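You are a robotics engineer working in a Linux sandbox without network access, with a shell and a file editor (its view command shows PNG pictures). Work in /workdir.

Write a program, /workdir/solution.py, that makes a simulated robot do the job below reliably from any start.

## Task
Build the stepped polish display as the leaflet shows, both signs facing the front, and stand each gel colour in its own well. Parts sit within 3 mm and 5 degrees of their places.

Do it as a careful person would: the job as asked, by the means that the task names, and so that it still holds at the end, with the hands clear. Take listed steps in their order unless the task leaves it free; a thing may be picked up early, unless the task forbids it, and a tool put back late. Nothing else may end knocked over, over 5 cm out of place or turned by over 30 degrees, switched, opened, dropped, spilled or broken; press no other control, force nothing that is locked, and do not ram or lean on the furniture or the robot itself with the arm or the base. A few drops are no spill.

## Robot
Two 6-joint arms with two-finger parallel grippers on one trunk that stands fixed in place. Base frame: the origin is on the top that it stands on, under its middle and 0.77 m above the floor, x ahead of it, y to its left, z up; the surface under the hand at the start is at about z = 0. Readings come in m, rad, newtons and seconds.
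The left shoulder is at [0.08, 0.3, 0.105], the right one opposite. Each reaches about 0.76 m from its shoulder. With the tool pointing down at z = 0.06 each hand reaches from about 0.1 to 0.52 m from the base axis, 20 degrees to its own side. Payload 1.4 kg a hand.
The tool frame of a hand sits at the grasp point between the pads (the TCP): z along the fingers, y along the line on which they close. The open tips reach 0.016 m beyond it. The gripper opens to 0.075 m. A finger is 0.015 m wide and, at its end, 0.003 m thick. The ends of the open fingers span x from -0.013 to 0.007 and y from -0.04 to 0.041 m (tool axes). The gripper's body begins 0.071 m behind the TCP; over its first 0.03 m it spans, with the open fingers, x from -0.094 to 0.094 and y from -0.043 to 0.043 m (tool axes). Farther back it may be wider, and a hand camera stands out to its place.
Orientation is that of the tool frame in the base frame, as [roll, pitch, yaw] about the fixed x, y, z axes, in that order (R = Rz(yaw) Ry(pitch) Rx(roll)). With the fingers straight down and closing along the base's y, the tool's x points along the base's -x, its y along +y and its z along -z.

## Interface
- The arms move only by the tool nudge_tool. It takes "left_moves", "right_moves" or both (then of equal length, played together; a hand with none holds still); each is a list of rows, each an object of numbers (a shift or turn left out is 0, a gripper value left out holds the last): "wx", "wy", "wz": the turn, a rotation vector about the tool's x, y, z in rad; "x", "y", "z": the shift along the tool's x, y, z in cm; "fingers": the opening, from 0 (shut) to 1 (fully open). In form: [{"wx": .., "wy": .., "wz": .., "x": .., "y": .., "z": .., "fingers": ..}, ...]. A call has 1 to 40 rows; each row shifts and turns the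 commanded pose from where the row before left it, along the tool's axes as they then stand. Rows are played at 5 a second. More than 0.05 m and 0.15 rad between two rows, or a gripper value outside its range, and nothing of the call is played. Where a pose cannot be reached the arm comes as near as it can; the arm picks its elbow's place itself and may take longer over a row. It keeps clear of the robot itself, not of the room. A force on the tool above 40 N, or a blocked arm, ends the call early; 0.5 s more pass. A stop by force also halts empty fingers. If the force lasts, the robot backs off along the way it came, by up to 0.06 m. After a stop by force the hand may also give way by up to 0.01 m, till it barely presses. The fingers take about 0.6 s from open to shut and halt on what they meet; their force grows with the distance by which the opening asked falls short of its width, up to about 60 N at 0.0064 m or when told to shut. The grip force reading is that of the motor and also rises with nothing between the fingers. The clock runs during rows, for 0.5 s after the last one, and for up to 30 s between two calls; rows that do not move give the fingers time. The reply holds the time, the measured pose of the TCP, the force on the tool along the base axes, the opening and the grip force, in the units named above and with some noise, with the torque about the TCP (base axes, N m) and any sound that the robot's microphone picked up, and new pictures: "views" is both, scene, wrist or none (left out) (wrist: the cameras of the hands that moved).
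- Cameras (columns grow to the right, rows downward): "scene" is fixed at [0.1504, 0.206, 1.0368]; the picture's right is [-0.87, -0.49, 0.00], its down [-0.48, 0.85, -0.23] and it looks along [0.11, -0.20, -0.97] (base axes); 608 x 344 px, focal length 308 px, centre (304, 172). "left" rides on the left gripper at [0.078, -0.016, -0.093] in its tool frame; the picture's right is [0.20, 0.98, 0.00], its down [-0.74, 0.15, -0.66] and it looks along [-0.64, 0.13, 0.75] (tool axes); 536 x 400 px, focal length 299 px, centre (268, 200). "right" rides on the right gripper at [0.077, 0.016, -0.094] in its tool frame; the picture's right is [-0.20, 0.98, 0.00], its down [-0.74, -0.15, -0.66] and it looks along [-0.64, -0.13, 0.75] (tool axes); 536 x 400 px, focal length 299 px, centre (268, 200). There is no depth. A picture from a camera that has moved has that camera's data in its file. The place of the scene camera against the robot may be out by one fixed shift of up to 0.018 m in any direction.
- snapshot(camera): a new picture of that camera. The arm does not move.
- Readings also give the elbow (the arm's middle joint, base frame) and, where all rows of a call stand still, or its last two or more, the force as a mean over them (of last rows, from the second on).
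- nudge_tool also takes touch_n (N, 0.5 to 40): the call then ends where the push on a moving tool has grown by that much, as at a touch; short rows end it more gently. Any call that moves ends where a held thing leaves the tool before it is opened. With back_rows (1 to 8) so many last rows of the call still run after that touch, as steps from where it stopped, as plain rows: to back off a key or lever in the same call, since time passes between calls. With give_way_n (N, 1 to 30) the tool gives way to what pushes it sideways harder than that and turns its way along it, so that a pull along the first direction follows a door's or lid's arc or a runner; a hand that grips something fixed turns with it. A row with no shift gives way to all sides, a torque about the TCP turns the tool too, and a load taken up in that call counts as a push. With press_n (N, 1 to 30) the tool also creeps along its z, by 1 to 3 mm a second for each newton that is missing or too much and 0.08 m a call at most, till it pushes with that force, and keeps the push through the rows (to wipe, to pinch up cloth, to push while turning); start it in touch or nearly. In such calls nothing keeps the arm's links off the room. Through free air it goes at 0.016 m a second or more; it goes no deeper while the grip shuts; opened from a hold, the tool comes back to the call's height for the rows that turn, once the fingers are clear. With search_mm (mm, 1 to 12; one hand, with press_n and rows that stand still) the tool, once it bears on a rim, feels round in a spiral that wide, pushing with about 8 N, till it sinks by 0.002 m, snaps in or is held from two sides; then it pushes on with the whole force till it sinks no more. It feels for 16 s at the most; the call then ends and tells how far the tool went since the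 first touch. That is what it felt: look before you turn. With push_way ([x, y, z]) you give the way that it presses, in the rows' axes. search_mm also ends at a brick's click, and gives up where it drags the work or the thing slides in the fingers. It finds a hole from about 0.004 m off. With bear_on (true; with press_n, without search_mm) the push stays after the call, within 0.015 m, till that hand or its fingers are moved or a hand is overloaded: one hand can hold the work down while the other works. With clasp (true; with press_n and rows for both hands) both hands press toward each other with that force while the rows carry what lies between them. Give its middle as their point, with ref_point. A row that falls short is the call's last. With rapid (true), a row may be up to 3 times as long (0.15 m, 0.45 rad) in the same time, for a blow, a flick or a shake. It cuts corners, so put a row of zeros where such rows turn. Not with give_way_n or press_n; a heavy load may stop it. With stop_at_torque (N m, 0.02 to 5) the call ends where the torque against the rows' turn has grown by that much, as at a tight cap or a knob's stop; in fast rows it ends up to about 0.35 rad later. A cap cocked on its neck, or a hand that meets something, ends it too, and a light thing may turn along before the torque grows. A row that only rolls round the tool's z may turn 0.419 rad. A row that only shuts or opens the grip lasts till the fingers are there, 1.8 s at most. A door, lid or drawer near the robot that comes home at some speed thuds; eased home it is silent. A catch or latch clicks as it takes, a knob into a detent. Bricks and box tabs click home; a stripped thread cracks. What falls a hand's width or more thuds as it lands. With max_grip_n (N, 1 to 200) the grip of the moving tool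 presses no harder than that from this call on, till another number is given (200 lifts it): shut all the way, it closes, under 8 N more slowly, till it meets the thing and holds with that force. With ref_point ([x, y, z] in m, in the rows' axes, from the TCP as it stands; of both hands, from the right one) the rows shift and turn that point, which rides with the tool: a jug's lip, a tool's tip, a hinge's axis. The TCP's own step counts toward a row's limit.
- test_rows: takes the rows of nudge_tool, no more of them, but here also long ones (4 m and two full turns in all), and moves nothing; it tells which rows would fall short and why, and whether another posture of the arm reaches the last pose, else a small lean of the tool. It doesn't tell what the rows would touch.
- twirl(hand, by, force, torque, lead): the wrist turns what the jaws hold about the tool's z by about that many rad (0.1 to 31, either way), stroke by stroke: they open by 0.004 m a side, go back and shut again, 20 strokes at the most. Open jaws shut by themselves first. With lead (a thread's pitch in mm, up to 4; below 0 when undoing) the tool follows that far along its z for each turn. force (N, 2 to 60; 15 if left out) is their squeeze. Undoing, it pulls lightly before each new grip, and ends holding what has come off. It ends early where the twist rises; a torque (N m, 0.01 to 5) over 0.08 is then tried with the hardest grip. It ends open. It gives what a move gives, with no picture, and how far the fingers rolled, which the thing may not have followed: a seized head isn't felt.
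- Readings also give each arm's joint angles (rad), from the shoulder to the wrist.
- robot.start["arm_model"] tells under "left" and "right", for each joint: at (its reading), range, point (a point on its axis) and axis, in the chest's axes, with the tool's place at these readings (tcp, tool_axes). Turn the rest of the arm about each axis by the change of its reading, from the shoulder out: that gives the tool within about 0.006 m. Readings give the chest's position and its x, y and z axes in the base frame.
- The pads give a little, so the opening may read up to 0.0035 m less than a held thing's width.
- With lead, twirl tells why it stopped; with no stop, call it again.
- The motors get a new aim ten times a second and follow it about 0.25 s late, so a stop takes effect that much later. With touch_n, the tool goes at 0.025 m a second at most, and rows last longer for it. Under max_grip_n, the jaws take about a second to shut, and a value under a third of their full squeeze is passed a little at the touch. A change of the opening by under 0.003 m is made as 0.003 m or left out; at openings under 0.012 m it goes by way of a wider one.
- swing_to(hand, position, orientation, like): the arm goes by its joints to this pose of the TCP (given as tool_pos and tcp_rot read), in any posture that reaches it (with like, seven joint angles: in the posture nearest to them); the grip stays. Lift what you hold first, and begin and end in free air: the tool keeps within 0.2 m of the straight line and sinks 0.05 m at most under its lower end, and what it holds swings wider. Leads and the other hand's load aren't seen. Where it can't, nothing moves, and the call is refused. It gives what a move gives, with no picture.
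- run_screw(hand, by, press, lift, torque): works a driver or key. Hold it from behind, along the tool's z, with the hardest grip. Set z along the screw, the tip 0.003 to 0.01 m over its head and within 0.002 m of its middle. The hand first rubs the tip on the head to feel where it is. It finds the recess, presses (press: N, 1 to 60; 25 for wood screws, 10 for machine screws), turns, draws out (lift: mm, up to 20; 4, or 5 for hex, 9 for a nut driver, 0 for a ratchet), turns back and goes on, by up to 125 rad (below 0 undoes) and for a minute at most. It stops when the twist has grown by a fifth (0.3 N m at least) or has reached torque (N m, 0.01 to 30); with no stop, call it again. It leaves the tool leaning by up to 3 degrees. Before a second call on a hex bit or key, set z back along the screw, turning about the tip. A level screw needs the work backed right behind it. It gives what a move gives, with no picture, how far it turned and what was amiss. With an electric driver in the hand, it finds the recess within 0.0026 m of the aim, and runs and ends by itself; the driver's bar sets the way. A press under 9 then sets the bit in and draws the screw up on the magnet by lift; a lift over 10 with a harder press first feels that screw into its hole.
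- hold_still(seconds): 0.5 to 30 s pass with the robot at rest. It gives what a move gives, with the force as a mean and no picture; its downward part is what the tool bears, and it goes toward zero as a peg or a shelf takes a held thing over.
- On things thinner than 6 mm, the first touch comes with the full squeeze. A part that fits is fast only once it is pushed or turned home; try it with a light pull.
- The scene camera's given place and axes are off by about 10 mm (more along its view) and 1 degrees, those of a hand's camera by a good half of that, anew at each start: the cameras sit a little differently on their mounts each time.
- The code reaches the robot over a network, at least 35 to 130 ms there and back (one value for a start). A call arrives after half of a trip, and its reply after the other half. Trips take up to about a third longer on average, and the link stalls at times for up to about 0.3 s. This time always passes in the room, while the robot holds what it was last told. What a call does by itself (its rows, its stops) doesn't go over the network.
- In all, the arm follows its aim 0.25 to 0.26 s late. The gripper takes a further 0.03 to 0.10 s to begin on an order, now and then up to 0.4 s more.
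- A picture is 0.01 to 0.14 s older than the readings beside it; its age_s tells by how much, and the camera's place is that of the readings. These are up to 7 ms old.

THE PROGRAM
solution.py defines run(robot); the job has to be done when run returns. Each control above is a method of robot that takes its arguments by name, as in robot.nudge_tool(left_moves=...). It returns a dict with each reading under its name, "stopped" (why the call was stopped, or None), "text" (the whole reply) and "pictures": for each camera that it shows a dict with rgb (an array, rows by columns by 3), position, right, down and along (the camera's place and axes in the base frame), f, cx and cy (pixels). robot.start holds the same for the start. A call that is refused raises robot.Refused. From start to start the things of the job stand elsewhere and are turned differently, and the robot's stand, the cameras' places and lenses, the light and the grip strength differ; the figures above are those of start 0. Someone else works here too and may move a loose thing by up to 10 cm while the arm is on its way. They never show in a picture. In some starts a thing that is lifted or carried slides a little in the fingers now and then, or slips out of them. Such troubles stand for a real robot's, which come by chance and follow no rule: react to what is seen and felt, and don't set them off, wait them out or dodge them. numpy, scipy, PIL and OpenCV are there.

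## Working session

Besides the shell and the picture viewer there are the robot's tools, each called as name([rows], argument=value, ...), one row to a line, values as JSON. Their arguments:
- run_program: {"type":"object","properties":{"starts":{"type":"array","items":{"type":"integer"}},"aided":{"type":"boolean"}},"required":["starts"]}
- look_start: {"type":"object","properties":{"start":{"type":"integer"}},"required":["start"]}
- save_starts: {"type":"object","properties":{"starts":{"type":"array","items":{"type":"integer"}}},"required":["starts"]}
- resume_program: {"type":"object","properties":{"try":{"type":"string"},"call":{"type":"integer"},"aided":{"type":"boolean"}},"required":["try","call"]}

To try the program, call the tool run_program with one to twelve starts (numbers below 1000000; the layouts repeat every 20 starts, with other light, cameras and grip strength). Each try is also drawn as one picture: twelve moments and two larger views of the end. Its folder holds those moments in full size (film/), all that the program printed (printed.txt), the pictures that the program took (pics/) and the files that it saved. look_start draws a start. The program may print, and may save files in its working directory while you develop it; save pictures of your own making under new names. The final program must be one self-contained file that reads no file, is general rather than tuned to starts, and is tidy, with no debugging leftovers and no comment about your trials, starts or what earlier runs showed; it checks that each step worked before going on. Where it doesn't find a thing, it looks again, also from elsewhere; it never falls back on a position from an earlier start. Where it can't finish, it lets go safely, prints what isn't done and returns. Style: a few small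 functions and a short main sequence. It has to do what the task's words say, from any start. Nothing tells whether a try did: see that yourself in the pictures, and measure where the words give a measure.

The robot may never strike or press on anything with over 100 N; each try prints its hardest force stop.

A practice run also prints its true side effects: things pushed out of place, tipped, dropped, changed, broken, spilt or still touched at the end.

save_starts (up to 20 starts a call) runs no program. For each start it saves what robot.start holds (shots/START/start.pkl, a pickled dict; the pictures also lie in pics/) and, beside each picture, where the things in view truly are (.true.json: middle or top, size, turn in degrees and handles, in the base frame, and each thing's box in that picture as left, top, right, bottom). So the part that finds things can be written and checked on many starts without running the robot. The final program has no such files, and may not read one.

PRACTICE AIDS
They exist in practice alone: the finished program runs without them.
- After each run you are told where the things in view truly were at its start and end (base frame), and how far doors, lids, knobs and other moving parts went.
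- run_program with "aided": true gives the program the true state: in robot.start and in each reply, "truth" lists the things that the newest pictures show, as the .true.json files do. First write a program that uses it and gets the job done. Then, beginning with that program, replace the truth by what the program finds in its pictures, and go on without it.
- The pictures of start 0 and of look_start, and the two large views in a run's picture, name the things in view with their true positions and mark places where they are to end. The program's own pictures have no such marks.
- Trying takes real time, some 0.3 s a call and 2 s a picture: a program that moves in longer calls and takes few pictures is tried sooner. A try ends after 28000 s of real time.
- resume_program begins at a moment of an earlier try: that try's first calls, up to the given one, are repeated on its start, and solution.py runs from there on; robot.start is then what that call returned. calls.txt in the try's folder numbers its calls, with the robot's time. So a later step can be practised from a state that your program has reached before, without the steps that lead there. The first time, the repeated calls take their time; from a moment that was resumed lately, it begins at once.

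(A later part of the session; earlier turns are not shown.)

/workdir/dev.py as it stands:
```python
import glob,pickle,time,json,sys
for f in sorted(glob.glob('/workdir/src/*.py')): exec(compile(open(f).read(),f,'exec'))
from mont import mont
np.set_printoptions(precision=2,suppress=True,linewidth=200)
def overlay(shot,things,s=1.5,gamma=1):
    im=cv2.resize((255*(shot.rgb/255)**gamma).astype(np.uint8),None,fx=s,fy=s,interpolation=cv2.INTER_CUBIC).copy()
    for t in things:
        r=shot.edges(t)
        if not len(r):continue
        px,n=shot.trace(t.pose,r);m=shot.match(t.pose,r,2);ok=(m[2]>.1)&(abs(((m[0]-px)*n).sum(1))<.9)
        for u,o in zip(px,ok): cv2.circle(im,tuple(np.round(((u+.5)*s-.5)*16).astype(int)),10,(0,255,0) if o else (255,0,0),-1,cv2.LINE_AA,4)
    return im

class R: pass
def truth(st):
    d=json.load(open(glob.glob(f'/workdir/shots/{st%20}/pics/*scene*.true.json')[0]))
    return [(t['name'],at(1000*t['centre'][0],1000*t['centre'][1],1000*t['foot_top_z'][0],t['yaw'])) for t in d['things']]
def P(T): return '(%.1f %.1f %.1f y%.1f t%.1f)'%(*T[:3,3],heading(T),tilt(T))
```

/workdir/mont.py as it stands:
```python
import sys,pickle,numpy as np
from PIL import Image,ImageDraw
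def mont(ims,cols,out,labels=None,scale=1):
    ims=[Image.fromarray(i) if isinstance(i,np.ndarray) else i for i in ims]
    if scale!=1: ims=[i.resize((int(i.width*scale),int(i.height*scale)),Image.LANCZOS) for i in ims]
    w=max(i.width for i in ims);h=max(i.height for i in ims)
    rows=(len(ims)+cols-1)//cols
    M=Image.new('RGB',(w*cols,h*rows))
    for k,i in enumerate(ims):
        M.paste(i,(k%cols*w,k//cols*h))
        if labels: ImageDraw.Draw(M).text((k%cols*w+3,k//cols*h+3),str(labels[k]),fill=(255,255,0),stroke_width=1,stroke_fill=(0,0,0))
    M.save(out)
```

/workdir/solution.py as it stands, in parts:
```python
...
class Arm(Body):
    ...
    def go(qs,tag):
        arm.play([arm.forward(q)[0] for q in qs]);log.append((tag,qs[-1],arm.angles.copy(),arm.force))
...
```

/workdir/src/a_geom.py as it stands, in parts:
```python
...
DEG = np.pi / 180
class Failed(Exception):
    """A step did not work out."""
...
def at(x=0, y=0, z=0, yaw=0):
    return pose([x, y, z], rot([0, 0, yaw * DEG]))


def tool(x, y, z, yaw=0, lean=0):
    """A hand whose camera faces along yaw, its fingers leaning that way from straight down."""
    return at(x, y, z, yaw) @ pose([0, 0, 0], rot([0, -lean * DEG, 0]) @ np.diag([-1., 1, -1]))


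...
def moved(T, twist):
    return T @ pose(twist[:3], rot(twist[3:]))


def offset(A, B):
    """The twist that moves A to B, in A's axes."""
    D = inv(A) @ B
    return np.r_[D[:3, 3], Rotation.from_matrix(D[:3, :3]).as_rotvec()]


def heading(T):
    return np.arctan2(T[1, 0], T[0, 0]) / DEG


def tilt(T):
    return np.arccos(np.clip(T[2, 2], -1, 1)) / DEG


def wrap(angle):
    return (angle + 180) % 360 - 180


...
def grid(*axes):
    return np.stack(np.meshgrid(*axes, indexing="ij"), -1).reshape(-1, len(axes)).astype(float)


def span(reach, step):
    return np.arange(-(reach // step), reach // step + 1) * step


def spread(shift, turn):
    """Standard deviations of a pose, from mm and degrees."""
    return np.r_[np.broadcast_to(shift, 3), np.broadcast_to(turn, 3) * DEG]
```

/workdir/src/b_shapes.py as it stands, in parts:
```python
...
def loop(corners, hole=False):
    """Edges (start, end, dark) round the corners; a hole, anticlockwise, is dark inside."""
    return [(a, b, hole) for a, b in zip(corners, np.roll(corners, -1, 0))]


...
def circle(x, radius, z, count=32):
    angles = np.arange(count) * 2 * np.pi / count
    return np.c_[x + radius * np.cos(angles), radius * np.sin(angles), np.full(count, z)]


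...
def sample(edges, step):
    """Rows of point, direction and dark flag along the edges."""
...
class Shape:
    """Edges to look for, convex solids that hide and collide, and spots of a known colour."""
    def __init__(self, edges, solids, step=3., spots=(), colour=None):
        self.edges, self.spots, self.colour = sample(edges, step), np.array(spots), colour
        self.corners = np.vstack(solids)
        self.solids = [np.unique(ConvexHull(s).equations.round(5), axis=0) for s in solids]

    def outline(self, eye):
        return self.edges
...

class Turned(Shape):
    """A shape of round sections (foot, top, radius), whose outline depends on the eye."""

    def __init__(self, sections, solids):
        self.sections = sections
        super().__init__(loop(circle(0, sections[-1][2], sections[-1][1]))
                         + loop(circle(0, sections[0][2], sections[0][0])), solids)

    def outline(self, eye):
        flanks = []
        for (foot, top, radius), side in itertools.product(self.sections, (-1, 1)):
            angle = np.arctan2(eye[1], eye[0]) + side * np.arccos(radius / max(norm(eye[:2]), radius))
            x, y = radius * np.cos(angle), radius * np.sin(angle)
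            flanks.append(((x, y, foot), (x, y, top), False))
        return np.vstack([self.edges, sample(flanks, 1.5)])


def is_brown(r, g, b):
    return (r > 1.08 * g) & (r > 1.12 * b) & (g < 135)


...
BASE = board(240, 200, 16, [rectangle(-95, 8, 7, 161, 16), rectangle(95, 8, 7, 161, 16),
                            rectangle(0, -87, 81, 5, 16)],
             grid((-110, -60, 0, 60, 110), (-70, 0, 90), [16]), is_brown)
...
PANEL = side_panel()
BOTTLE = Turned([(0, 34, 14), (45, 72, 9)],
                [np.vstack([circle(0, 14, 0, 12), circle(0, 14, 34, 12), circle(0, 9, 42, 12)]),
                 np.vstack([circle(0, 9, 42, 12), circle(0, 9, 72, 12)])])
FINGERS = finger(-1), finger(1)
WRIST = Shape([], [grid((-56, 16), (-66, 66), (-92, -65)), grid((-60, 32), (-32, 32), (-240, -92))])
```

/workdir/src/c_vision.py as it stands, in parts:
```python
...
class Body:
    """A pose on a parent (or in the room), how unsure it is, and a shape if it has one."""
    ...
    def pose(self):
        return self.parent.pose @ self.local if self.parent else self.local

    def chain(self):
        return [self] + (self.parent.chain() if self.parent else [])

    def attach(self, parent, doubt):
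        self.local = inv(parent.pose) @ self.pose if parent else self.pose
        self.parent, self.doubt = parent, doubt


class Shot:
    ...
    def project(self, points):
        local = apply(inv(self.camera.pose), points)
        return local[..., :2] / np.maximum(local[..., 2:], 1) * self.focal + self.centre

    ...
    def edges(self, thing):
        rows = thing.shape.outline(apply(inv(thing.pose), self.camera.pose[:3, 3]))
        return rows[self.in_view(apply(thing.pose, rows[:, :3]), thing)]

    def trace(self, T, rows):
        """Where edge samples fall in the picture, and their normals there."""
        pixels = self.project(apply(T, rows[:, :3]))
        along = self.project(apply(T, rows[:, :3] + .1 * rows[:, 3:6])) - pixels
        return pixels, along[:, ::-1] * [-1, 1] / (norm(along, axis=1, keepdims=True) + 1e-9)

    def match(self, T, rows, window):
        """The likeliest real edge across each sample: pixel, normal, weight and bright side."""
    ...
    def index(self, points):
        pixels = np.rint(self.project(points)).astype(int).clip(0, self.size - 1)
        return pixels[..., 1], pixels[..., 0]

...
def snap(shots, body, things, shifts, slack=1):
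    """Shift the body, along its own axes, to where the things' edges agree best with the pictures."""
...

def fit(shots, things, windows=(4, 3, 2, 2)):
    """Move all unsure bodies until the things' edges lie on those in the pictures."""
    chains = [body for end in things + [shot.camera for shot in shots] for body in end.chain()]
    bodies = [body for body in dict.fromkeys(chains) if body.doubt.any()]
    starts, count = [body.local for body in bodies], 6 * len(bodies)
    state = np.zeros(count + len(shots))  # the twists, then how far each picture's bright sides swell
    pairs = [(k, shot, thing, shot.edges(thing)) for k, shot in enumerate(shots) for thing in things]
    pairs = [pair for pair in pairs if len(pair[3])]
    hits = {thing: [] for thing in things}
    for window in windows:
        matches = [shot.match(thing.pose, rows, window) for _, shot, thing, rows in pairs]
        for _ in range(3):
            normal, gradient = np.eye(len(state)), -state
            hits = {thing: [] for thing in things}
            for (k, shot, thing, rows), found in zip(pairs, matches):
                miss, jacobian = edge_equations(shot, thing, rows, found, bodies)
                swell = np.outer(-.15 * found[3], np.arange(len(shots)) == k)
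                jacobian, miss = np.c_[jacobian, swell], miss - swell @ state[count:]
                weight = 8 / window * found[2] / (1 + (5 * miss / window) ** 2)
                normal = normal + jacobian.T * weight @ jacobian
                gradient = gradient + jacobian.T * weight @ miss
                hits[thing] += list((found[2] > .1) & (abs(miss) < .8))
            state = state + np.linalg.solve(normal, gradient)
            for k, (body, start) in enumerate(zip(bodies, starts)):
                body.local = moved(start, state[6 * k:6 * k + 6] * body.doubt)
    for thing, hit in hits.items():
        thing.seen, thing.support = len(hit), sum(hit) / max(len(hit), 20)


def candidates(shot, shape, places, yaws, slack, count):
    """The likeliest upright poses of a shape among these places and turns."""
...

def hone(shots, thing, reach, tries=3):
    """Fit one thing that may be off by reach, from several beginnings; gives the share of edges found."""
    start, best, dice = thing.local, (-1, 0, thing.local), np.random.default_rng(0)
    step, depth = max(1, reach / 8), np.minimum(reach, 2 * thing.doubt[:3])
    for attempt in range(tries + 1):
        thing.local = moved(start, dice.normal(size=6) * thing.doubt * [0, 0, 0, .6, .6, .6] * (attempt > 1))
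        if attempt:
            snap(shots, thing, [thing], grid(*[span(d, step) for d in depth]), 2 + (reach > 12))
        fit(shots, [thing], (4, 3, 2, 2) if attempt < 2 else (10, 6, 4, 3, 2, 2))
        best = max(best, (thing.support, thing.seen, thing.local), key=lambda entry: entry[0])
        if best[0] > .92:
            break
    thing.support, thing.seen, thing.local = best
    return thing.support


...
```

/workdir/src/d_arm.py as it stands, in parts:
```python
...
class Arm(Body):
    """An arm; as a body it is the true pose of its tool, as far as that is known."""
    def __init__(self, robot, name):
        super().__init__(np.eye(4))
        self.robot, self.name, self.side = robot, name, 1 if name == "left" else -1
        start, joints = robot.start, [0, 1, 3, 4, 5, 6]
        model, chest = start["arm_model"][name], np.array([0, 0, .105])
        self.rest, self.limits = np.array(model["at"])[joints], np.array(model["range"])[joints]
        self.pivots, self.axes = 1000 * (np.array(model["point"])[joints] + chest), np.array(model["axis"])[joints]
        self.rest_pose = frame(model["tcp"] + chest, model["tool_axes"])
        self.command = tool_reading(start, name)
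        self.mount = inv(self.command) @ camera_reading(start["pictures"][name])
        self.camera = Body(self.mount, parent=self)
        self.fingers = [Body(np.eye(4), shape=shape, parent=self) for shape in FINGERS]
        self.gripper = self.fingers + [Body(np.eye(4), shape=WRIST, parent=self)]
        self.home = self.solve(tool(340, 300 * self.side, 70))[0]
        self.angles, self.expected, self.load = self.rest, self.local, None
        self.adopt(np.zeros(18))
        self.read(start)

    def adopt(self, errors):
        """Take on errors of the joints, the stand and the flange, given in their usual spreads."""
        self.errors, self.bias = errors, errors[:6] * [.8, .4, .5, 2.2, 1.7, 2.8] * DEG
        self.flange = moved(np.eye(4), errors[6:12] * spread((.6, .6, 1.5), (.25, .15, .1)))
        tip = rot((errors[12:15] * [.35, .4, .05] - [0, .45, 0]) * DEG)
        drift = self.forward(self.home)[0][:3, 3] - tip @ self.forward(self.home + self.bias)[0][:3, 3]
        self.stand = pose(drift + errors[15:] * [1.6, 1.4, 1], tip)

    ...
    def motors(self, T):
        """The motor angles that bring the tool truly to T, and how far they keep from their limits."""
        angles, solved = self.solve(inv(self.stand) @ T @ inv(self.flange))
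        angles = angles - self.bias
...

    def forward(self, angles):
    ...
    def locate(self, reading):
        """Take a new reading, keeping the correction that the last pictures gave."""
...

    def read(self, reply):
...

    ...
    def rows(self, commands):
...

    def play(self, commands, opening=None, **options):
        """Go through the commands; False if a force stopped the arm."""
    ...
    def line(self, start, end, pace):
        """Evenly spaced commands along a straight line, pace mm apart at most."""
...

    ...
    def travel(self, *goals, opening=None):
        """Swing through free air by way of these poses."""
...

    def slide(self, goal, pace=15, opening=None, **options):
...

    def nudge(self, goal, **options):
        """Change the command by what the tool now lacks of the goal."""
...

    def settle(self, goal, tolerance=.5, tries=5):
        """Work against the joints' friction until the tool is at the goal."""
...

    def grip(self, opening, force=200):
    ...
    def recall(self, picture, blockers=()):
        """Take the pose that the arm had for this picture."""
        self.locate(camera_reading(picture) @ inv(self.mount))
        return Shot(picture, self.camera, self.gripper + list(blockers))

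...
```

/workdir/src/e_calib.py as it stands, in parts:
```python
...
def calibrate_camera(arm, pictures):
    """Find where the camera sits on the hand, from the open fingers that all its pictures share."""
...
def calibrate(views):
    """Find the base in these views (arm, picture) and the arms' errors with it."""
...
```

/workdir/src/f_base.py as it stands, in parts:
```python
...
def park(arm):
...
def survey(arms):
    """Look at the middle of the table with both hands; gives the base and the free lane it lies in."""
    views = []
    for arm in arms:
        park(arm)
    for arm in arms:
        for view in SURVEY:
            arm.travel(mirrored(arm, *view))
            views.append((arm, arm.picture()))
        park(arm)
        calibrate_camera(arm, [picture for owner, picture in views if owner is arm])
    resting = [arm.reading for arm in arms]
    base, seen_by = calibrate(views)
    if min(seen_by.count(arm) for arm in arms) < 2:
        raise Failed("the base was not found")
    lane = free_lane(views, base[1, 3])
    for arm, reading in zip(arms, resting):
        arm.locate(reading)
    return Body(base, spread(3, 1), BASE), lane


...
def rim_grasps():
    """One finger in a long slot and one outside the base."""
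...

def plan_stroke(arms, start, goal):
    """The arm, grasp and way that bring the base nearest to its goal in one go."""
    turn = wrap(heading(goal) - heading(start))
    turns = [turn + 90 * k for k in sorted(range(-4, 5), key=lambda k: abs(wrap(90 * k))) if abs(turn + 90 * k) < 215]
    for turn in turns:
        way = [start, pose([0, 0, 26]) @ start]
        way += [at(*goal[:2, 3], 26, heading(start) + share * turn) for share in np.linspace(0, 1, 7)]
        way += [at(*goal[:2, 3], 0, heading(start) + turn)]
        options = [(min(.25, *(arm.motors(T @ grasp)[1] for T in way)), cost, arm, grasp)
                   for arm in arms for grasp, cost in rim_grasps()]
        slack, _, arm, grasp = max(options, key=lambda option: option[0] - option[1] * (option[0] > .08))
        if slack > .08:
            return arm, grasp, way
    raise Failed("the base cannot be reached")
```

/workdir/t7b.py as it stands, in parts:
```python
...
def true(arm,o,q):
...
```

```bash
cd /workdir; python - <<'EOF'
from dev import *
L=pickle.load(open(sorted(glob.glob('runs/*_start12'))[-1]+'/log.pkl','rb'))
q0=L[0][1]
for t,c,a,f in L:
    if t=='stair': print(np.round((c-q0)[0]*1e3,1),np.round((a-L[0][2])*1e3,1),np.round((a-c)*1e3,1))
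for n in ('none','d1','d2','d3'):
    E=np.array([a-c for t,c,a,f in L if t==n])*1e3;print(n,E.mean(0),E.std(0))
EOF
```

```text
0.0 [0. 0. 0. 0. 0. 0.] [-4.3 -1.2  1.6  0.9 -6.6 -3.7]
0.6 [ 1.3 -0.2  0.5 -2.7  0.5  1.6] [-3.6 -2.   1.5 -3.6 -7.9 -5.8]
1.2 [ 6.6  0.4  0.8 -1.  13.  11.9] [ 1.1 -2.   1.2 -3.7  2.8  1. ]
1.8 [ 6.3  0.6  0.6 -1.  12.9 11.7] [ 0.2 -2.4  0.4 -5.5  0.9 -2.9]
2.4 [10.1  1.3  2.6  2.  18.2 23.2] [ 3.4 -2.4  1.8 -4.4  4.4  5.1]
3.0 [ 9.4 -0.1  4.3 -0.  16.7 22.2] [ 2.2 -4.3  2.9 -8.2  1.1  0.5]
3.6 [ 9.8  0.6  3.4  1.  17.5 22.7] [ 1.9 -4.2  1.5 -9.   0.  -2.6]
4.2 [10.5  4.2  3.8  8.2 21.  29. ] [ 2.  -1.3  1.2 -3.5  1.8  0.1]
4.8 [ 9.7  3.9  4.2  7.2 20.1 28. ] [ 0.6 -2.2  1.1 -6.3 -0.9 -4.5]
5.4 [ 9.   8.9  1.1 14.2 22.7 36.2] [-0.7  2.3 -2.7 -1.1 -0.1  0. ]
6.0 [10.   9.   2.2 14.3 23.9 35.6] [-0.3  1.7 -2.2 -2.8 -0.7 -4.1]
6.6 [ 8.7 10.5  5.8 10.8 22.6 36.6] [-2.2  2.6  0.8 -8.1 -3.8 -6.7]
6.0 [ 8.7 10.5  5.8 10.8 22.6 36.6] [-1.6  3.2  1.4 -6.3 -2.  -3.1]
5.4 [ 9.7 10.9  5.2 12.2 23.8 35.9] [-0.   4.3  1.5 -3.1  0.9 -0.2]
4.8 [ 9.2 10.5  3.1 12.2 24.2 36.8] [ 0.1  4.5 -0.1 -1.3  3.1  4.3]
4.2 [ 9.8 10.4  1.8 11.9 22.8 30.3] [ 1.4  4.9 -0.8  0.2  3.6  1.4]
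3.6 [ 5.   9.1  3.3  9.2 17.7 28.9] [-2.9  4.3  1.3 -0.7  0.3  3.6]
3.0 [ 7.7  6.1  5.7  3.6 14.7 23.2] [ 0.4  1.9  4.3 -4.6 -0.9  1.5]
2.4 [ 7.1  7.7  3.6  6.1 13.9 23.2] [ 0.4  4.   2.8 -0.2  0.   5.1]
1.8 [ 9.3  7.6  2.4  4.5 13.9 22.7] [3.2 4.6 2.2 0.  1.9 8.1]
1.2 [ 7.1  7.9  2.1  3.6 10.2 15.7] [1.7 5.4 2.5 0.9 0.  4.7]
0.6 [ 6.6  8.2  1.3  3.9 10.1 15.2] [1.8 6.4 2.3 3.  1.7 7.8]
0.0 [ 8.4  7.2  1.9  1.7 10.6 10.6] [4.2 6.  3.5 2.6 4.  6.9]
-0.6 [ 8.6  7.5  1.5  1.8 10.6 10.7] [ 4.9  6.9  3.8  4.5  5.8 10.6]
-1.2 [ 7.8  4.6  1.9 -3.5  1.5  0.5] [ 4.8  4.5  4.7  1.  -1.5  4. ]
-1.8 [ 6.2  4.7 -0.2 -2.6  0.5 -1.2] [ 3.8  5.3  3.2  3.6 -0.8  5.9]
-2.4 [  6.9   2.5  -0.3  -4.2   0.8 -11.9] [ 5.   3.7  3.7  3.9  1.4 -1.2]
-3.0 [  3.2   2.9  -1.1  -4.2   0.4 -13.6] [1.9 4.6 3.5 5.7 2.8 0.7]
-2.4 [  3.2   2.9  -1.1  -4.2   0.4 -13.6] [ 1.3  4.   2.9  3.9  1.  -2.9]
-1.8 [  3.4   2.1  -0.6  -7.2   1.4 -12.3] [ 1.   2.7  2.8 -0.9  0.2 -5.2]
-1.2 [ 2.8  2.7 -5.2 -0.7  1.1 -7.6] [-0.3  2.7 -2.4  3.8 -1.9 -4.1]
-0.6 [ 2.8  2.8 -4.9 -1.1  1.1 -7.6] [-0.9  2.1 -2.7  1.6 -3.7 -7.7]
0.0 [ 3.8  2.2 -4.2 -1.3  2.5 -1.9] [-0.5  1.  -2.6 -0.4 -4.1 -5.7]
0.6 [ 3.8  2.2 -4.2 -1.3  2.5 -1.9] [-1.1  0.4 -3.2 -2.2 -5.9 -9.3]
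1.2 [ 5.9  1.5 -1.2  1.   6.9  7.7] [ 0.4 -1.  -0.8 -1.7 -3.3 -3.2]
1.8 [5.8 1.6 2.3 0.3 6.9 8.4] [-0.2 -1.4  2.1 -4.3 -5.1 -6.1]
2.4 [ 3.9  4.1  1.5  7.2 10.9 15.3] [-2.7  0.4  0.7  0.8 -2.9 -2.8]
3.0 [ 5.   4.8  1.1  6.7 10.7 14.4] [-2.2  0.5 -0.3 -1.5 -4.9 -7.3]
none [ 0.24  2.65  1.04 -0.21 -0.18  0.36] [2.48 1.88 2.46 4.11 3.19 3.52]
d1 [-0.24  2.23 -0.87 -0.25 -0.24 -0.54] [1.61 1.6  3.72 3.73 2.32 1.98]
d2 [-1.53  0.84 -1.94  1.33 -0.2  -3.28] [1.47 1.59 3.62 3.09 2.29 1.71]
d3 [-2.62  0.82 -4.05  2.19 -0.64 -3.33] [1.79 1.75 2.59 2.94 2.63 2.71]
```

```bash
cd /workdir; python - <<'EOF'
from dev import *
L=pickle.load(open(sorted(glob.glob('runs/*_start12'))[-1]+'/log.pkl','rb'))
r=R();r.start=pickle.load(open('shots/12/start.pkl','rb'));arm=Arm(r,'right')
print(r.start['right_tool_pos'],r.start['right_tcp_rot'],r.start['pictures']['right']['position'],r.start['pictures']['right']['along'])
def err(c,a):
    C,A=arm.forward(c)[0],arm.forward(a)[0];o=offset(C,A);return np.r_[C[:3,:3]@o[:3],C[:3,:3]@o[3:]/DEG]
C0=arm.forward(L[0][1])[0]
for t,c,a,f in L[:22]:
    print(arm.forward(c)[0][:3,3]-C0[:3,3],err(c,a))
for n in ('stair','none','d1','d2','d3'):
    E=np.array([err(c,a) for t,c,a,f in L if t==n]);print(n,E.mean(0),E.std(0))
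EOF
```

```text
[0.3991, -0.2974, 0.1268] [3.14, -0.021, 3.14] [ 0.32 -0.28  0.22] [ 0.63 -0.13 -0.77]
[0. 0. 0.] [-0.06 -0.9  -0.13  0.08  0.33  0.05]
[-0.28 -0.4  -0.39] [0.22 0.19 0.26 0.33 0.22 0.21]
[-0.56 -0.79 -0.78] [ 0.4   0.49  0.45  0.15 -0.27 -0.03]
[-0.83 -1.19 -1.17] [ 0.77  0.88  0.83  0.28 -0.29  0.16]
[-1.11 -1.59 -1.55] [-0.05  0.98  0.42  0.2  -0.35 -0.14]
[-1.38 -1.98 -1.94] [ 0.22  1.38  0.8   0.43 -0.35  0.09]
[-1.66 -2.38 -2.32] [ 0.5   1.78  1.19  0.51 -0.38  0.25]
[-1.93 -2.78 -2.7 ] [-0.03  0.68  0.17  0.12 -0.19  0.09]
[-2.2  -3.18 -3.08] [ 0.44  1.08  0.55  0.3  -0.2   0.29]
[-2.47 -3.58 -3.46] [ 0.72  0.68  0.02  0.08 -0.04 -0.04]
[-2.75 -3.98 -3.83] [ 0.69  0.88  0.1   0.1  -0.07  0.22]
[-3.01 -4.38 -4.21] [ 1.06  1.08 -0.93  0.21  0.02  0.28]
[-2.75 -3.98 -3.83] [ 0.79  0.68 -1.3   0.08  0.04  0.1 ]
[-2.47 -3.58 -3.46] [ 0.32  0.18 -1.68 -0.16  0.04 -0.  ]
[-2.2  -3.18 -3.08] [ 0.54  0.18 -1.35 -0.16 -0.04 -0.26]
[-1.93 -2.78 -2.7 ] [ 0.17  0.08 -1.33 -0.29 -0.03 -0.04]
[-1.66 -2.38 -2.32] [ 0.7  -0.62 -1.71 -0.18  0.15 -0.36]
[-1.38 -1.98 -1.94] [-0.28  0.18 -1.7  -0.02  0.1  -0.05]
[-1.11 -1.59 -1.55] [-0.55 -0.32 -2.08 -0.23  0.22 -0.25]
[-0.83 -1.19 -1.17] [-1.03  0.28 -2.06 -0.23  0.15 -0.28]
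[-0.56 -0.79 -0.78] [-1.   -0.21 -2.45 -0.33  0.29 -0.16]
[-0.28 -0.4  -0.39] [-1.08 -0.61 -2.74 -0.46  0.31 -0.34]
stair [-0.27  0.13 -0.91 -0.08  0.08  0.07] [0.91 0.78 1.31 0.32 0.22 0.23]
none [-0.23 -0.12 -1.15 -0.15  0.12 -0.  ] [0.61 0.64 0.46 0.17 0.13 0.16]
d1 [ 0.19  0.18 -0.48 -0.06  0.04  0.02] [0.51 0.58 0.8  0.07 0.16 0.11]
d2 [ 0.53 -0.27  0.23 -0.07  0.01  0.09] [0.35 0.51 0.56 0.11 0.12 0.08]
d3 [ 0.97 -0.17  0.8   0.01 -0.02  0.04] [0.45 0.21 0.48 0.1  0.15 0.1 ]
```

```bash
cd /workdir; cat >> dev.py <<'EOF'
def load_cal(run,st,sel=None):
    import os
    start,log=pickle.load(open(f'/workdir/runs/{run:03d}_start{st}/log.pkl','rb'))
    r=R();r.start=start;arms=[Arm(r,n) for n in ('left','right')];f=f'/workdir/runs/{run:03d}_start{st}/cal.pkl'
    if not os.path.exists(f):
        sel=sel or [0,1,3,8,12,14]
        for a in arms: calibrate_camera(a,[log[a.name][k] for k in sel])
        base,who=calibrate([(a,log[a.name][k]) for a in arms for k in sel])
        pickle.dump((base,[(a.errors,a.camera.local) for a in arms]),open(f,'wb'))
    base,c=pickle.load(open(f,'rb'))
    for a,(e,cam) in zip(arms,c): a.adopt(e);a.camera.local=cam
    return arms,log,base
EOF
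cat > t10.py <<'EOF'
from dev import *
arms,log,base=load_cal(8,9)
a=arms[1];ims=[]
T=dict(truth(9))
for k in (5,10):
  shot=a.recall(log['right'][k])
  for n in ('white','yellow','orange','pink','teal'):
    B=T[n+' gel polish'];eye=shot.camera.pose[:3,3];d=B[:3,3]-eye;yaw=np.arctan2(d[1],d[0])
    G=grid(np.arange(80,-12,-.2),np.arange(-22,22,.2));pts=B[:3,3]+np.c_[G[:,1]*np.sin(yaw),-G[:,1]*np.cos(yaw),G[:,0]]
    uv=shot.project(pts).reshape(460,220,2).astype(np.float32)
    im=cv2.remap(shot.rgb,uv,None,cv2.INTER_CUBIC).copy()
    for z in range(0,81,10): cv2.line(im,(0,(80-z)*5),(12,(80-z)*5),(0,255,0),1);cv2.putText(im,str(z),(14,(80-z)*5+4),0,.35,(0,255,0))
    for x in (-14,-9,9,14): cv2.line(im,(110+5*x,0),(110+5*x,15),(0,255,0),1);cv2.line(im,(110+5*x,445),(110+5*x,460),(0,255,0),1)
    ims.append(im);print(n,norm(d).round(),np.degrees(np.arcsin(-(d[2]+36)/norm(d+[0,0,36]))).round())
mont(ims,5,'v/a.png')
EOF
python t10.py
```

```text
Traceback (most recent call last):
  File "/workdir/t10.py", line 8, in <module>
    B=T[n+' gel polish'];eye=shot.camera.pose[:3,3];d=B[:3,3]-eye;yaw=np.arctan2(d[1],d[0])
      ~^^^^^^^^^^^^^^^^^
KeyError: 'white gel polish'
```

View /workdir/v/a.png

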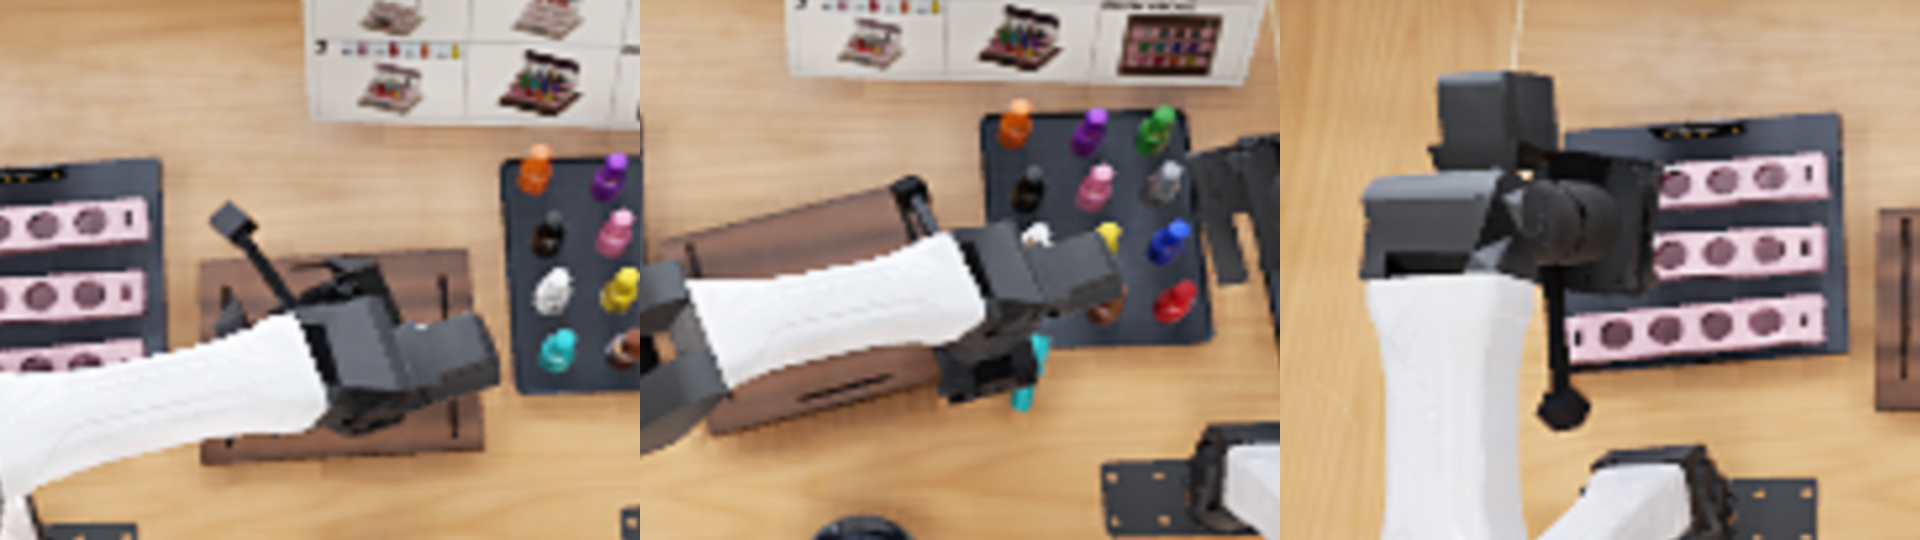

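```bash
cd /workdir; python - <<'EOF'
s=open('dev.py').read()
s=s.replace("""    d=json.load(open(glob.glob(f'/workdir/shots/{st%20}/pics/*scene*.true.json')[0]))
""","""    d={'things':list({(t['name'],tuple(t['centre'])):t for f in glob.glob(f'/workdir/shots/{st%20}/pics/*.true.json') for t in json.load(open(f))['things']}.values())}
""")
open('dev.py','w').write(s)
EOF
python - <<'EOF'
from dev import *
print([len(truth(s)) for s in range(20)]);print(set(n for s in range(20) for n,_ in truth(s)))
EOF
sed -i "s/'white','yellow'/'blue','yellow'/" t10.py; python t10.py
```

```text
[16, 16, 16, 16, 16, 16, 16, 16, 16, 16, 16, 16, 16, 16, 16, 16, 16, 16, 16, 16]
{'teal gel polish', 'yellow gel polish', 'green gel polish', 'display base', 'pink gel polish', 'blue gel polish', 'red gel polish', 'price sign', 'side panel', 'orange gel polish', 'bottle shelf', 'purple gel polish', 'header sign'}
blue 259.0 32.0
yellow 281.0 29.0
orange 394.0 19.0
pink 323.0 24.0
teal 279.0 29.0
blue 224.0 58.0
yellow 253.0 47.0
orange 331.0 32.0
pink 270.0 42.0
teal 288.0 38.0
```

View /workdir/v/a.png

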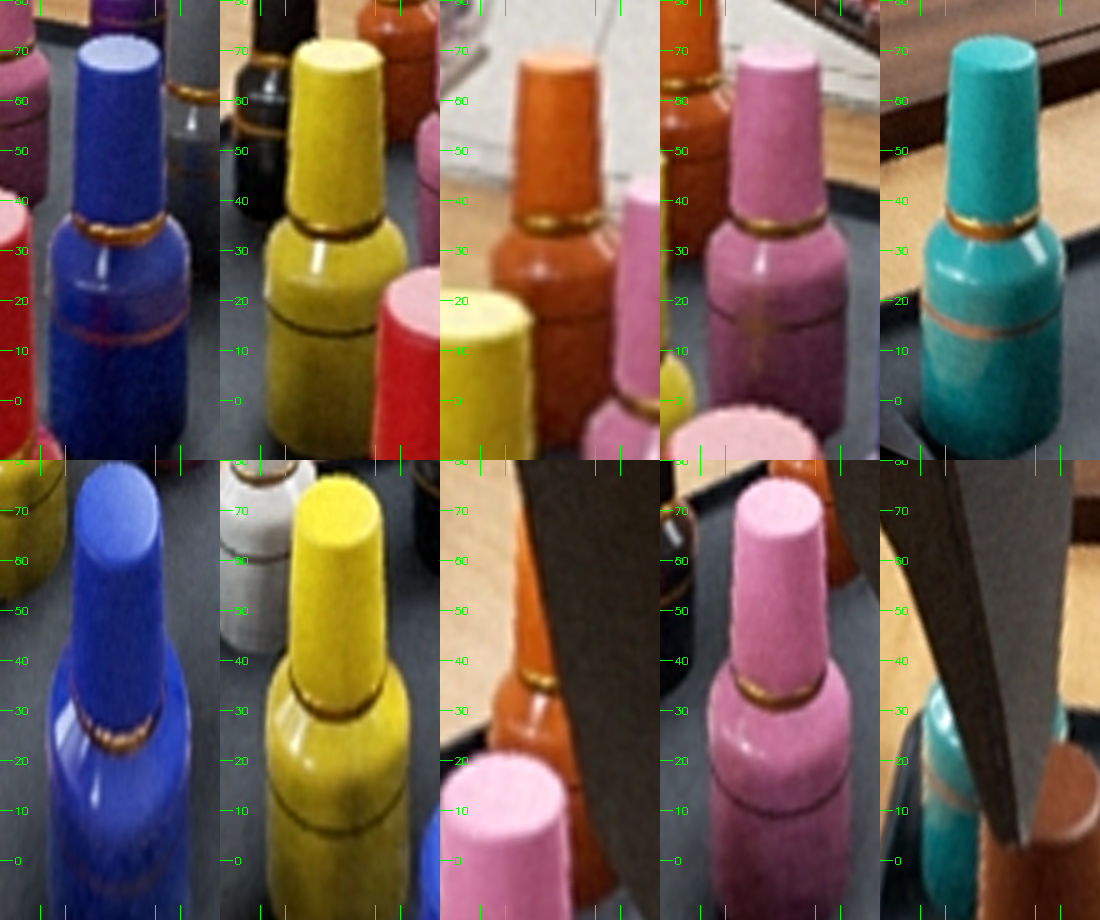

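```bash
cd /workdir; python - <<'EOF'
s=open('src/b_shapes.py').read()
a=s.index('class Turned'); b=s.index('def is_brown')
s=s[:a]+'''class Turned(Shape):
    """A shape of round sections, each a list of (radius, height); its outline depends on the eye."""

    def __init__(self, sections, rims):
        self.sections = sections
        super().__init__([edge for rim in rims for edge in loop(circle(0, *rim))],
                         [np.vstack([circle(0, *ring, 24) for ring in section]) for section in sections])

    def outline(self, eye):
        flanks = []
        for section, side in itertools.product(self.sections, (-1, 1)):
            angle = np.arctan2(eye[1], eye[0]) + side * np.arccos(min(section[0][0] / norm(eye[:2]), 1))
            flanks.append([(r * np.cos(angle), r * np.sin(angle), z) for r, z in section[:2]] + [False])
        return np.vstack([self.edges, sample(flanks, 1.5)])


'''+s[b:]
a=s.index('BOTTLE = '); b=s.index('FINGERS = ')
s=s[:a]+'''BOTTLE = Turned([[(14, 0), (14, 31), (12.5, 36), (9.5, 39)], [(9.3, 42), (8.2, 72)]], [(14, 0), (8.2, 72)])
'''+s[b:]
a=s.index('WRIST = ')
s=s[:a]+'''WRIST = Shape([], [grid((-56, 16), (-66, 66), (-92, -65)), grid((-60, 32), (-32, 32), (-240, -92))])
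CAMERA = Shape([], [grid((-14, 14), (-14, 14), (-24, 2))])
'''
s=s.replace('''        self.corners = np.vstack(solids)
''','''        self.corners = np.vstack(solids)
        self.cloud = sample([(a, b, False) for solid in solids for a, b in itertools.combinations(solid, 2)
                             if len(solid) < 12], 7)[:, :3]
''')
open('src/b_shapes.py','w').write(s)

s=open('src/a_geom.py').read()
s=s.replace('''def tool(''','''def up(height):
    return pose([0, 0, height])


def tool(''')
open('src/a_geom.py','w').write(s)

s=open('src/c_vision.py').read()
s=s.replace("weight = 8 / window * found[2]","weight = 2.5 / window * found[2]")
s=s.replace('''    chains = [body for end in things + [shot.camera for shot in shots] for body in end.chain()]
    bodies = [body for body in dict.fromkeys(chains) if body.doubt.any()]
''','''    bodies = unsure(shots, things)
''')
s=s.replace('''def fit(shots''','''def unsure(shots, things):
    chains = [body for end in things + [shot.camera for shot in shots] for body in end.chain()]
    return [body for body in dict.fromkeys(chains) if body.doubt.any()]


def restore(saved):
    for body, local in saved.items():
        body.local = local


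def fit(shots''')
a=s.index('def hone')
s=s[:a]+'''def hone(shots, thing, reach, tries=3, good=.92):
    """Fit one thing that may be off by reach, from several beginnings; gives the share of edges found."""
    bodies, dice = unsure(shots, [thing]), np.random.default_rng(0)
    mover = next(body for body in thing.chain() if body.doubt.any())
    start = {body: body.local for body in bodies}
    best = -1, 0, start
    shifts = grid(*[span(d, max(1, reach / 8)) for d in np.minimum(reach, 3 * mover.doubt[:3])])
    for attempt in range(tries + 1):
        restore(start)
        mover.local = moved(mover.local, dice.normal(size=6) * mover.doubt * [0, 0, 0, .6, .6, .6] * (attempt > 1))
        if attempt:
            snap(shots, mover, [thing], shifts, 2 + (reach > 12))
        fit(shots, [thing], (4, 3, 2, 2) if attempt < 2 else (10, 6, 4, 3, 2, 2))
        if thing.support > best[0] + .02:
            best = thing.support, thing.seen, {body: body.local for body in bodies}
        if best[0] > good:
            break
    thing.support, thing.seen = best[:2]
    restore(best[2])
    return thing.support


def search(shot, shape, places, yaws, doubt, slack=3, count=6):
    """Bodies of this shape that the picture shows among these places, the best first."""
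    found = [Body(T, doubt, shape) for T in candidates(shot, shape, places, yaws, slack, count)]
    start = {body: body.local for body in shot.camera.chain()}
    for thing in found:
        fit([shot], [thing], (3 * slack, 2 * slack, slack, 3, 2))
        restore(start)
    return sorted(found, key=lambda thing: -thing.support * thing.seen ** .1)
'''
open('src/c_vision.py','w').write(s)

s=open('src/d_arm.py').read()
s=s.replace('''[Body(np.eye(4), shape=WRIST, parent=self)]''','''[Body(np.eye(4), shape=WRIST, parent=self),
                                       Body(np.eye(4), shape=CAMERA, parent=self.camera)]''')
s=s.replace("self.gripper + list(blockers))","self.gripper[:3] + list(blockers))")
open('src/d_arm.py','w').write(s)

s=open('src/f_base.py').read()
s=s.replace('''    for arm, reading in zip(arms, resting):
        arm.locate(reading)
    return Body(base, spread(3, 1), BASE), lane''','''    for arm, reading in zip(arms, resting):
        arm.locate(reading)
        arm.doubt = spread(1.5, .35)
    return Body(base, LYING, BASE), lane''')
a=s.index('def plan_stroke')
s=s[:a]+'''def plan_stroke(arms, start, goal, pivot):
    """The arm, grasp and way that bring the base nearest to its goal in one go."""
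    turn = wrap(heading(goal) - heading(start))
    turns = [turn + 90 * k for k in sorted(range(-4, 5), key=lambda k: abs(wrap(90 * k))) if abs(turn + 90 * k) < 215]
    for turn in turns:
        way = [start, up(40) @ start]
        if abs(turn) > 12:
            way += [at(*pivot, 40, heading(start) + share * turn) for share in np.linspace(0, 1, 7)]
        way += [at(*goal[:2, 3], height, heading(start) + turn) for height in (40, 0)]
        options = [(min(.25, *(arm.motors(T @ grasp)[1] for T in way)), cost, arm, grasp)
                   for arm in arms for grasp, cost in rim_grasps()]
        slack, _, arm, grasp = max(options, key=lambda option: option[0] - option[1] * (option[0] > .08))
        if slack > .08:
            return arm, grasp, way
    raise Failed("the base cannot be reached")


def turn_base(cell, lane):
    """Set the base down between the trays with its front to the robot."""
    base = cell.base
    goal = at(255, np.clip(np.clip(np.mean(lane), -40, 30), lane[0] + 130, lane[1] - 130), 0, -90)
    pivot = 255, max(lane[0] + 166, np.mean(lane))
    for _ in range(5):
        if norm(offset(base.pose, goal) / spread(10, 4)) < 1:
            return
        arm, grasp, way = plan_stroke(cell.arms, base.pose, goal, pivot)
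        reach_for(cell, arm, base, grasp, 24, 130)
        take(arm, base, grasp, 21.5)
        arm.nudge(up(20) @ arm.pose, pace=5)
        for start, end in zip([up(20) @ way[0]] + way[1:-2], way[1:-1]):
            count = int(max(norm(offset(start, end) / spread(45, 16)), 1) + .99)
            for k in range(1, count + 1):
                arm.nudge(moved(start, offset(start, end) * k / count) @ grasp, pace=10)
                LOG('carry', offset(moved(start, offset(start, end) * k / count), base.pose) / spread(1, 1))
        arm.slide(way[-1] @ grasp, 5)
        let_go(arm, base, 25, LYING)
        base.local = at(*base.pose[:2, 3], 0, heading(base.pose))
        arm.slide(up(50) @ arm.pose, 10)
        hone([cell.shot(arm)], base, 12)
        arm.travel(up(50) @ arm.pose)
        park(arm)
    raise Failed("the base did not come to its place")
'''
open('src/f_base.py','w').write(s)
EOF
cat > src/ee_hand.py <<'EOF'


# ---------------------------------------------------------------- taking and placing

LYING = spread((8, 8, 0), (0, 0, 2.5))
STANDING = spread((8, 8, .3), (.1, 3, 2.5))
IN_JAWS = spread((2, .12, 2), (.15, 2, .15))


class Cell:
    """The arms and all that is known of the things on the table."""

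    def __init__(self, robot):
        self.left, self.right = self.arms = Arm(robot, "left"), Arm(robot, "right")
        self.base, self.things = None, []

    def other(self, arm):
        return self.right if arm is self.left else self.left

    def shot(self, arm):
        return arm.shot(self.things + self.other(arm).gripper)


def reach_for(cell, arm, thing, grasp, opening, height):
    """Bring the open hand down to the grasp, looking twice on the way."""
    target = thing.pose @ grasp
    arm.travel(up(height - target[2, 3]) @ target, up(50) @ target, opening=opening)
    for reach, rise in ((15, 20), (4, 11)):
        shot = cell.shot(arm)
        hone([shot], thing, reach)
        LOG('reach', P(thing.pose), thing.support, thing.seen, shots=[shot], things=[thing])
        arm.nudge(up(rise) @ thing.pose @ grasp)
    arm.settle(up(11) @ thing.pose @ grasp, .8, 3)
    arm.nudge(thing.pose @ grasp, pace=4)


def take(arm, thing, grasp, width, force=200):
    arm.grip(0, force)
    slip = offset(thing.pose @ grasp, arm.pose)
    LOG('take', arm.width, slip / spread(1, 1))
    jaws = Body(moved(np.eye(4), -slip * [1, 0, 1, 0, 1, 0]), IN_JAWS, parent=arm)
    thing.local, thing.doubt, thing.parent = inv(grasp), np.zeros(6), jaws
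    return abs(arm.width - width) < 3.5


def let_go(arm, thing, opening, doubt, parent=None):
    thing.attach(parent, doubt)
    arm.grip(opening)
EOF
cat > dbg.py <<'EOF'

import pickle,os,json,glob
np.set_printoptions(precision=2,suppress=True,linewidth=200,legacy='1.25')
def P(T): return '(%.1f %.1f %.1f y%.1f t%.1f)'%(*T[:3,3],heading(T),tilt(T))
_n=[0]
def _overlay(shot,things,s=1.5):
    im=cv2.resize(shot.rgb.astype(np.uint8),None,fx=s,fy=s,interpolation=cv2.INTER_CUBIC).copy()
    for t in things:
        r=shot.edges(t)
        if not len(r):continue
        px,n=shot.trace(t.pose,r);m=shot.match(t.pose,r,2);ok=(m[2]>.1)&(abs(((m[0]-px)*n).sum(1))<.9)
        for u,o in zip(px,ok): cv2.circle(im,tuple(int(v) for v in np.round(((u+.5)*s-.5)*16)),10,(0,255,0) if o else (255,0,0),-1,cv2.LINE_AA,4)
    return im
def LOG(*a,shots=(),things=()):
    tag=''
    if shots:
        _n[0]+=1;tag='#%d'%_n[0]
        cv2.imwrite('o%03d.jpg'%_n[0],np.hstack([_overlay(s,things) for s in shots])[...,::-1],[cv2.IMWRITE_JPEG_QUALITY,92])
    with open('log.txt','a') as f: print(tag,*[round(x,2) if isinstance(x,float) else x for x in a],file=f)
def truths(robot_start_no):
    d={(t['name'],tuple(t['centre'])):t for f in glob.glob(f'/workdir/shots/{robot_start_no%20}/pics/*.true.json') for t in json.load(open(f))['things']}
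    return [(t['name'],at(1000*t['centre'][0],1000*t['centre'][1],1000*t['foot_top_z'][0],t['yaw'])) for t in d.values()]
def which(base):
    return min(range(20),key=lambda s:norm(offset(dict(truths(s))['display base'],base)/spread(1,1)))
EOF
cat > ex6.py <<'EOF'

def miss(part,seat): return offset(seat,part.pose)/spread(1,1)
def run(robot):
    cell=Cell(robot)
    cell.base,lane=survey(cell.arms);base=cell.base;cell.things.append(base)
    st=which(base.pose);LOG(st,P(base.pose),lane)
    turn_base(cell,lane);LOG('base',P(base.pose))
    panels=sorted([Body(T,STANDING,PANEL) for n,T in truths(st) if n=='side panel'],key=lambda b:-b.pose[1,3])
    cell.things+=panels
    arm,eye=cell.right,cell.left
    base.doubt=spread((2,2,0),(0,0,.7))
    for panel,side,view in zip(panels,(-1,1),((-240,-10,110,0,12),(-60,-95,135,45,10))):
        grasp=tool(0,20,52,90,25)
        reach_for(cell,arm,panel,grasp,22,200)
        take(arm,panel,grasp,6)
        arm.nudge(up(20)@arm.pose,pace=4);arm.slide(up(80)@arm.pose)
        shot=cell.shot(arm);hone([shot],panel,5);LOG('held',panel.support,panel.seen,offset(np.eye(4),panel.parent.local)/spread(1,1),arm.force,shots=[shot],things=[panel])
        seat=lambda:base.pose@at(95*side,8,16)
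        hand=lambda T:T@inv(panel.pose)@arm.pose
        arm.travel(hand(base.pose@at(95,8,100)),hand(up(25)@seat()))
        eye.travel(base.pose@tool(*view))
        for h in (8,3,3):
            shots=[cell.shot(arm),cell.shot(eye)]
            if h==8: hone(shots[1:],base,6);hone(shots[1:],panel,5)
            things=[base]+[p for p in panels if p.parent]
            fit(shots,things)
            LOG('align',miss(panel,seat()),[round(t.support,2) for t in things],offset(arm.expected,arm.local)/spread(1,1),shots=shots,things=things)
            arm.settle(hand(up(h)@seat()),.5,4);LOG('  set',miss(panel,seat()),arm.force)
        for k in range(4):
            arm.nudge(hand(up(-3)@seat()),pace=3) if k==0 else None
            LOG('peck',miss(panel,seat()),arm.force)
            if miss(panel,seat())[2]<-1.8:break
            C=arm.command;S=seat();rows=[]
            for i in range(24):
                r=.5+1.5*i/24;a=i*1.1
                rows.append(S@at(r*np.cos(a),r*np.sin(a),2*(i%2),.3*np.sin(.7*i))@inv(S)@C)
            arm.play(rows+[C])
        for k in range(5):
            arm.play([up(-3)@arm.command]);LOG('push',miss(panel,seat()),arm.force,offset(arm.command,arm.reading)/spread(1,1))
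        shots=[cell.shot(arm),cell.shot(eye)];fit(shots,things);LOG('in',miss(panel,seat()),shots=shots,things=things)
        arm.play([arm.reading]);let_go(arm,panel,20,spread((.5,.5,.5),(.2,2,.3)),base)
        arm.slide(arm.pose@pose([0,0,-60]),8)
        shots=[cell.shot(arm),cell.shot(eye)];fit(shots,things);LOG('free',miss(panel,seat()),shots=shots,things=things)
        arm.travel(tool(200,-100,200,20,25));park(arm);park(eye)
EOF
cat src/*.py dbg.py ex6.py > solution.py; python -c "import solution"; cat >> dev.py <<'EOF'
def LOG(*a,**k): pass
EOF
```

```text
(no output)
```

run_program(starts=[12])

```text
start 12: the program ran to its end; ended at 293 s after 198 calls; force stops 0; side effects: none; picture: runs/011_start12/film.png
truly, at the start (base frame, m): display base middle [0.248, 0.031, 0.008], turned 91.0 degrees; header sign middle [0.3, -0.479, 0.029], turned -177.0 degrees; price sign middle [0.439, 0.315, 0.022], turned -87.0 degrees; bottle shelf middle [0.234, 0.307, 0.02], turned -86.0 degrees; bottle shelf middle [0.307, 0.308, 0.02], turned -88.0 degrees; bottle shelf middle [0.38, 0.309, 0.02], turned -87.0 degrees; side panel middle [0.306, -0.429, 0.087], turned -87.0 degrees; side panel middle [0.303, -0.379, 0.087], turned -87.0 degrees; pink gel polish middle [0.354, -0.214, 0.04], turned -90.0 degrees; red gel polish middle [0.238, -0.272, 0.04], turned -90.0 degrees; orange gel polish middle [0.423, -0.149, 0.04], turned -61.0 degrees; yellow gel polish middle [0.296, -0.214, 0.04], turned -90.0 degrees; green gel polish middle [0.412, -0.272, 0.04], turned -90.0 degrees; teal gel polish middle [0.238, -0.156, 0.04], turned -90.0 degrees; blue gel polish middle [0.296, -0.272, 0.04], turned -90.0 degrees; purple gel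 polish middle [0.412, -0.214, 0.04], turned -90.0 degrees
truly, at the end (base frame, m): display base middle [0.248, 0.031, 0.008], turned 91.0 degrees; header sign middle [0.293, -0.461, 0.029], turned -175.0 degrees; price sign middle [0.439, 0.315, 0.022], turned -87.0 degrees; bottle shelf middle [0.234, 0.307, 0.02], turned -86.0 degrees; bottle shelf middle [0.307, 0.308, 0.02], turned -88.0 degrees; bottle shelf middle [0.38, 0.309, 0.02], turned -87.0 degrees; side panel middle [0.261, -0.064, 0.094], turned -89.0 degrees; side panel middle [0.251, 0.126, 0.094], turned -88.0 degrees; pink gel polish middle [0.354, -0.214, 0.04], turned -90.0 degrees; red gel polish middle [0.238, -0.272, 0.04], turned -90.0 degrees; orange gel polish middle [0.423, -0.149, 0.04], turned -61.0 degrees; yellow gel polish middle [0.296, -0.214, 0.04], turned -90.0 degrees; green gel polish middle [0.412, -0.272, 0.04], turned -90.0 degrees; teal gel polish middle [0.238, -0.156, 0.04], turned -90.0 degrees; blue gel polish middle [0.296, -0.272, 0.04], turned -90.0 degrees; purple gel polish middle [0.412, -0.214, 0.04], turned -90.0 degrees
```

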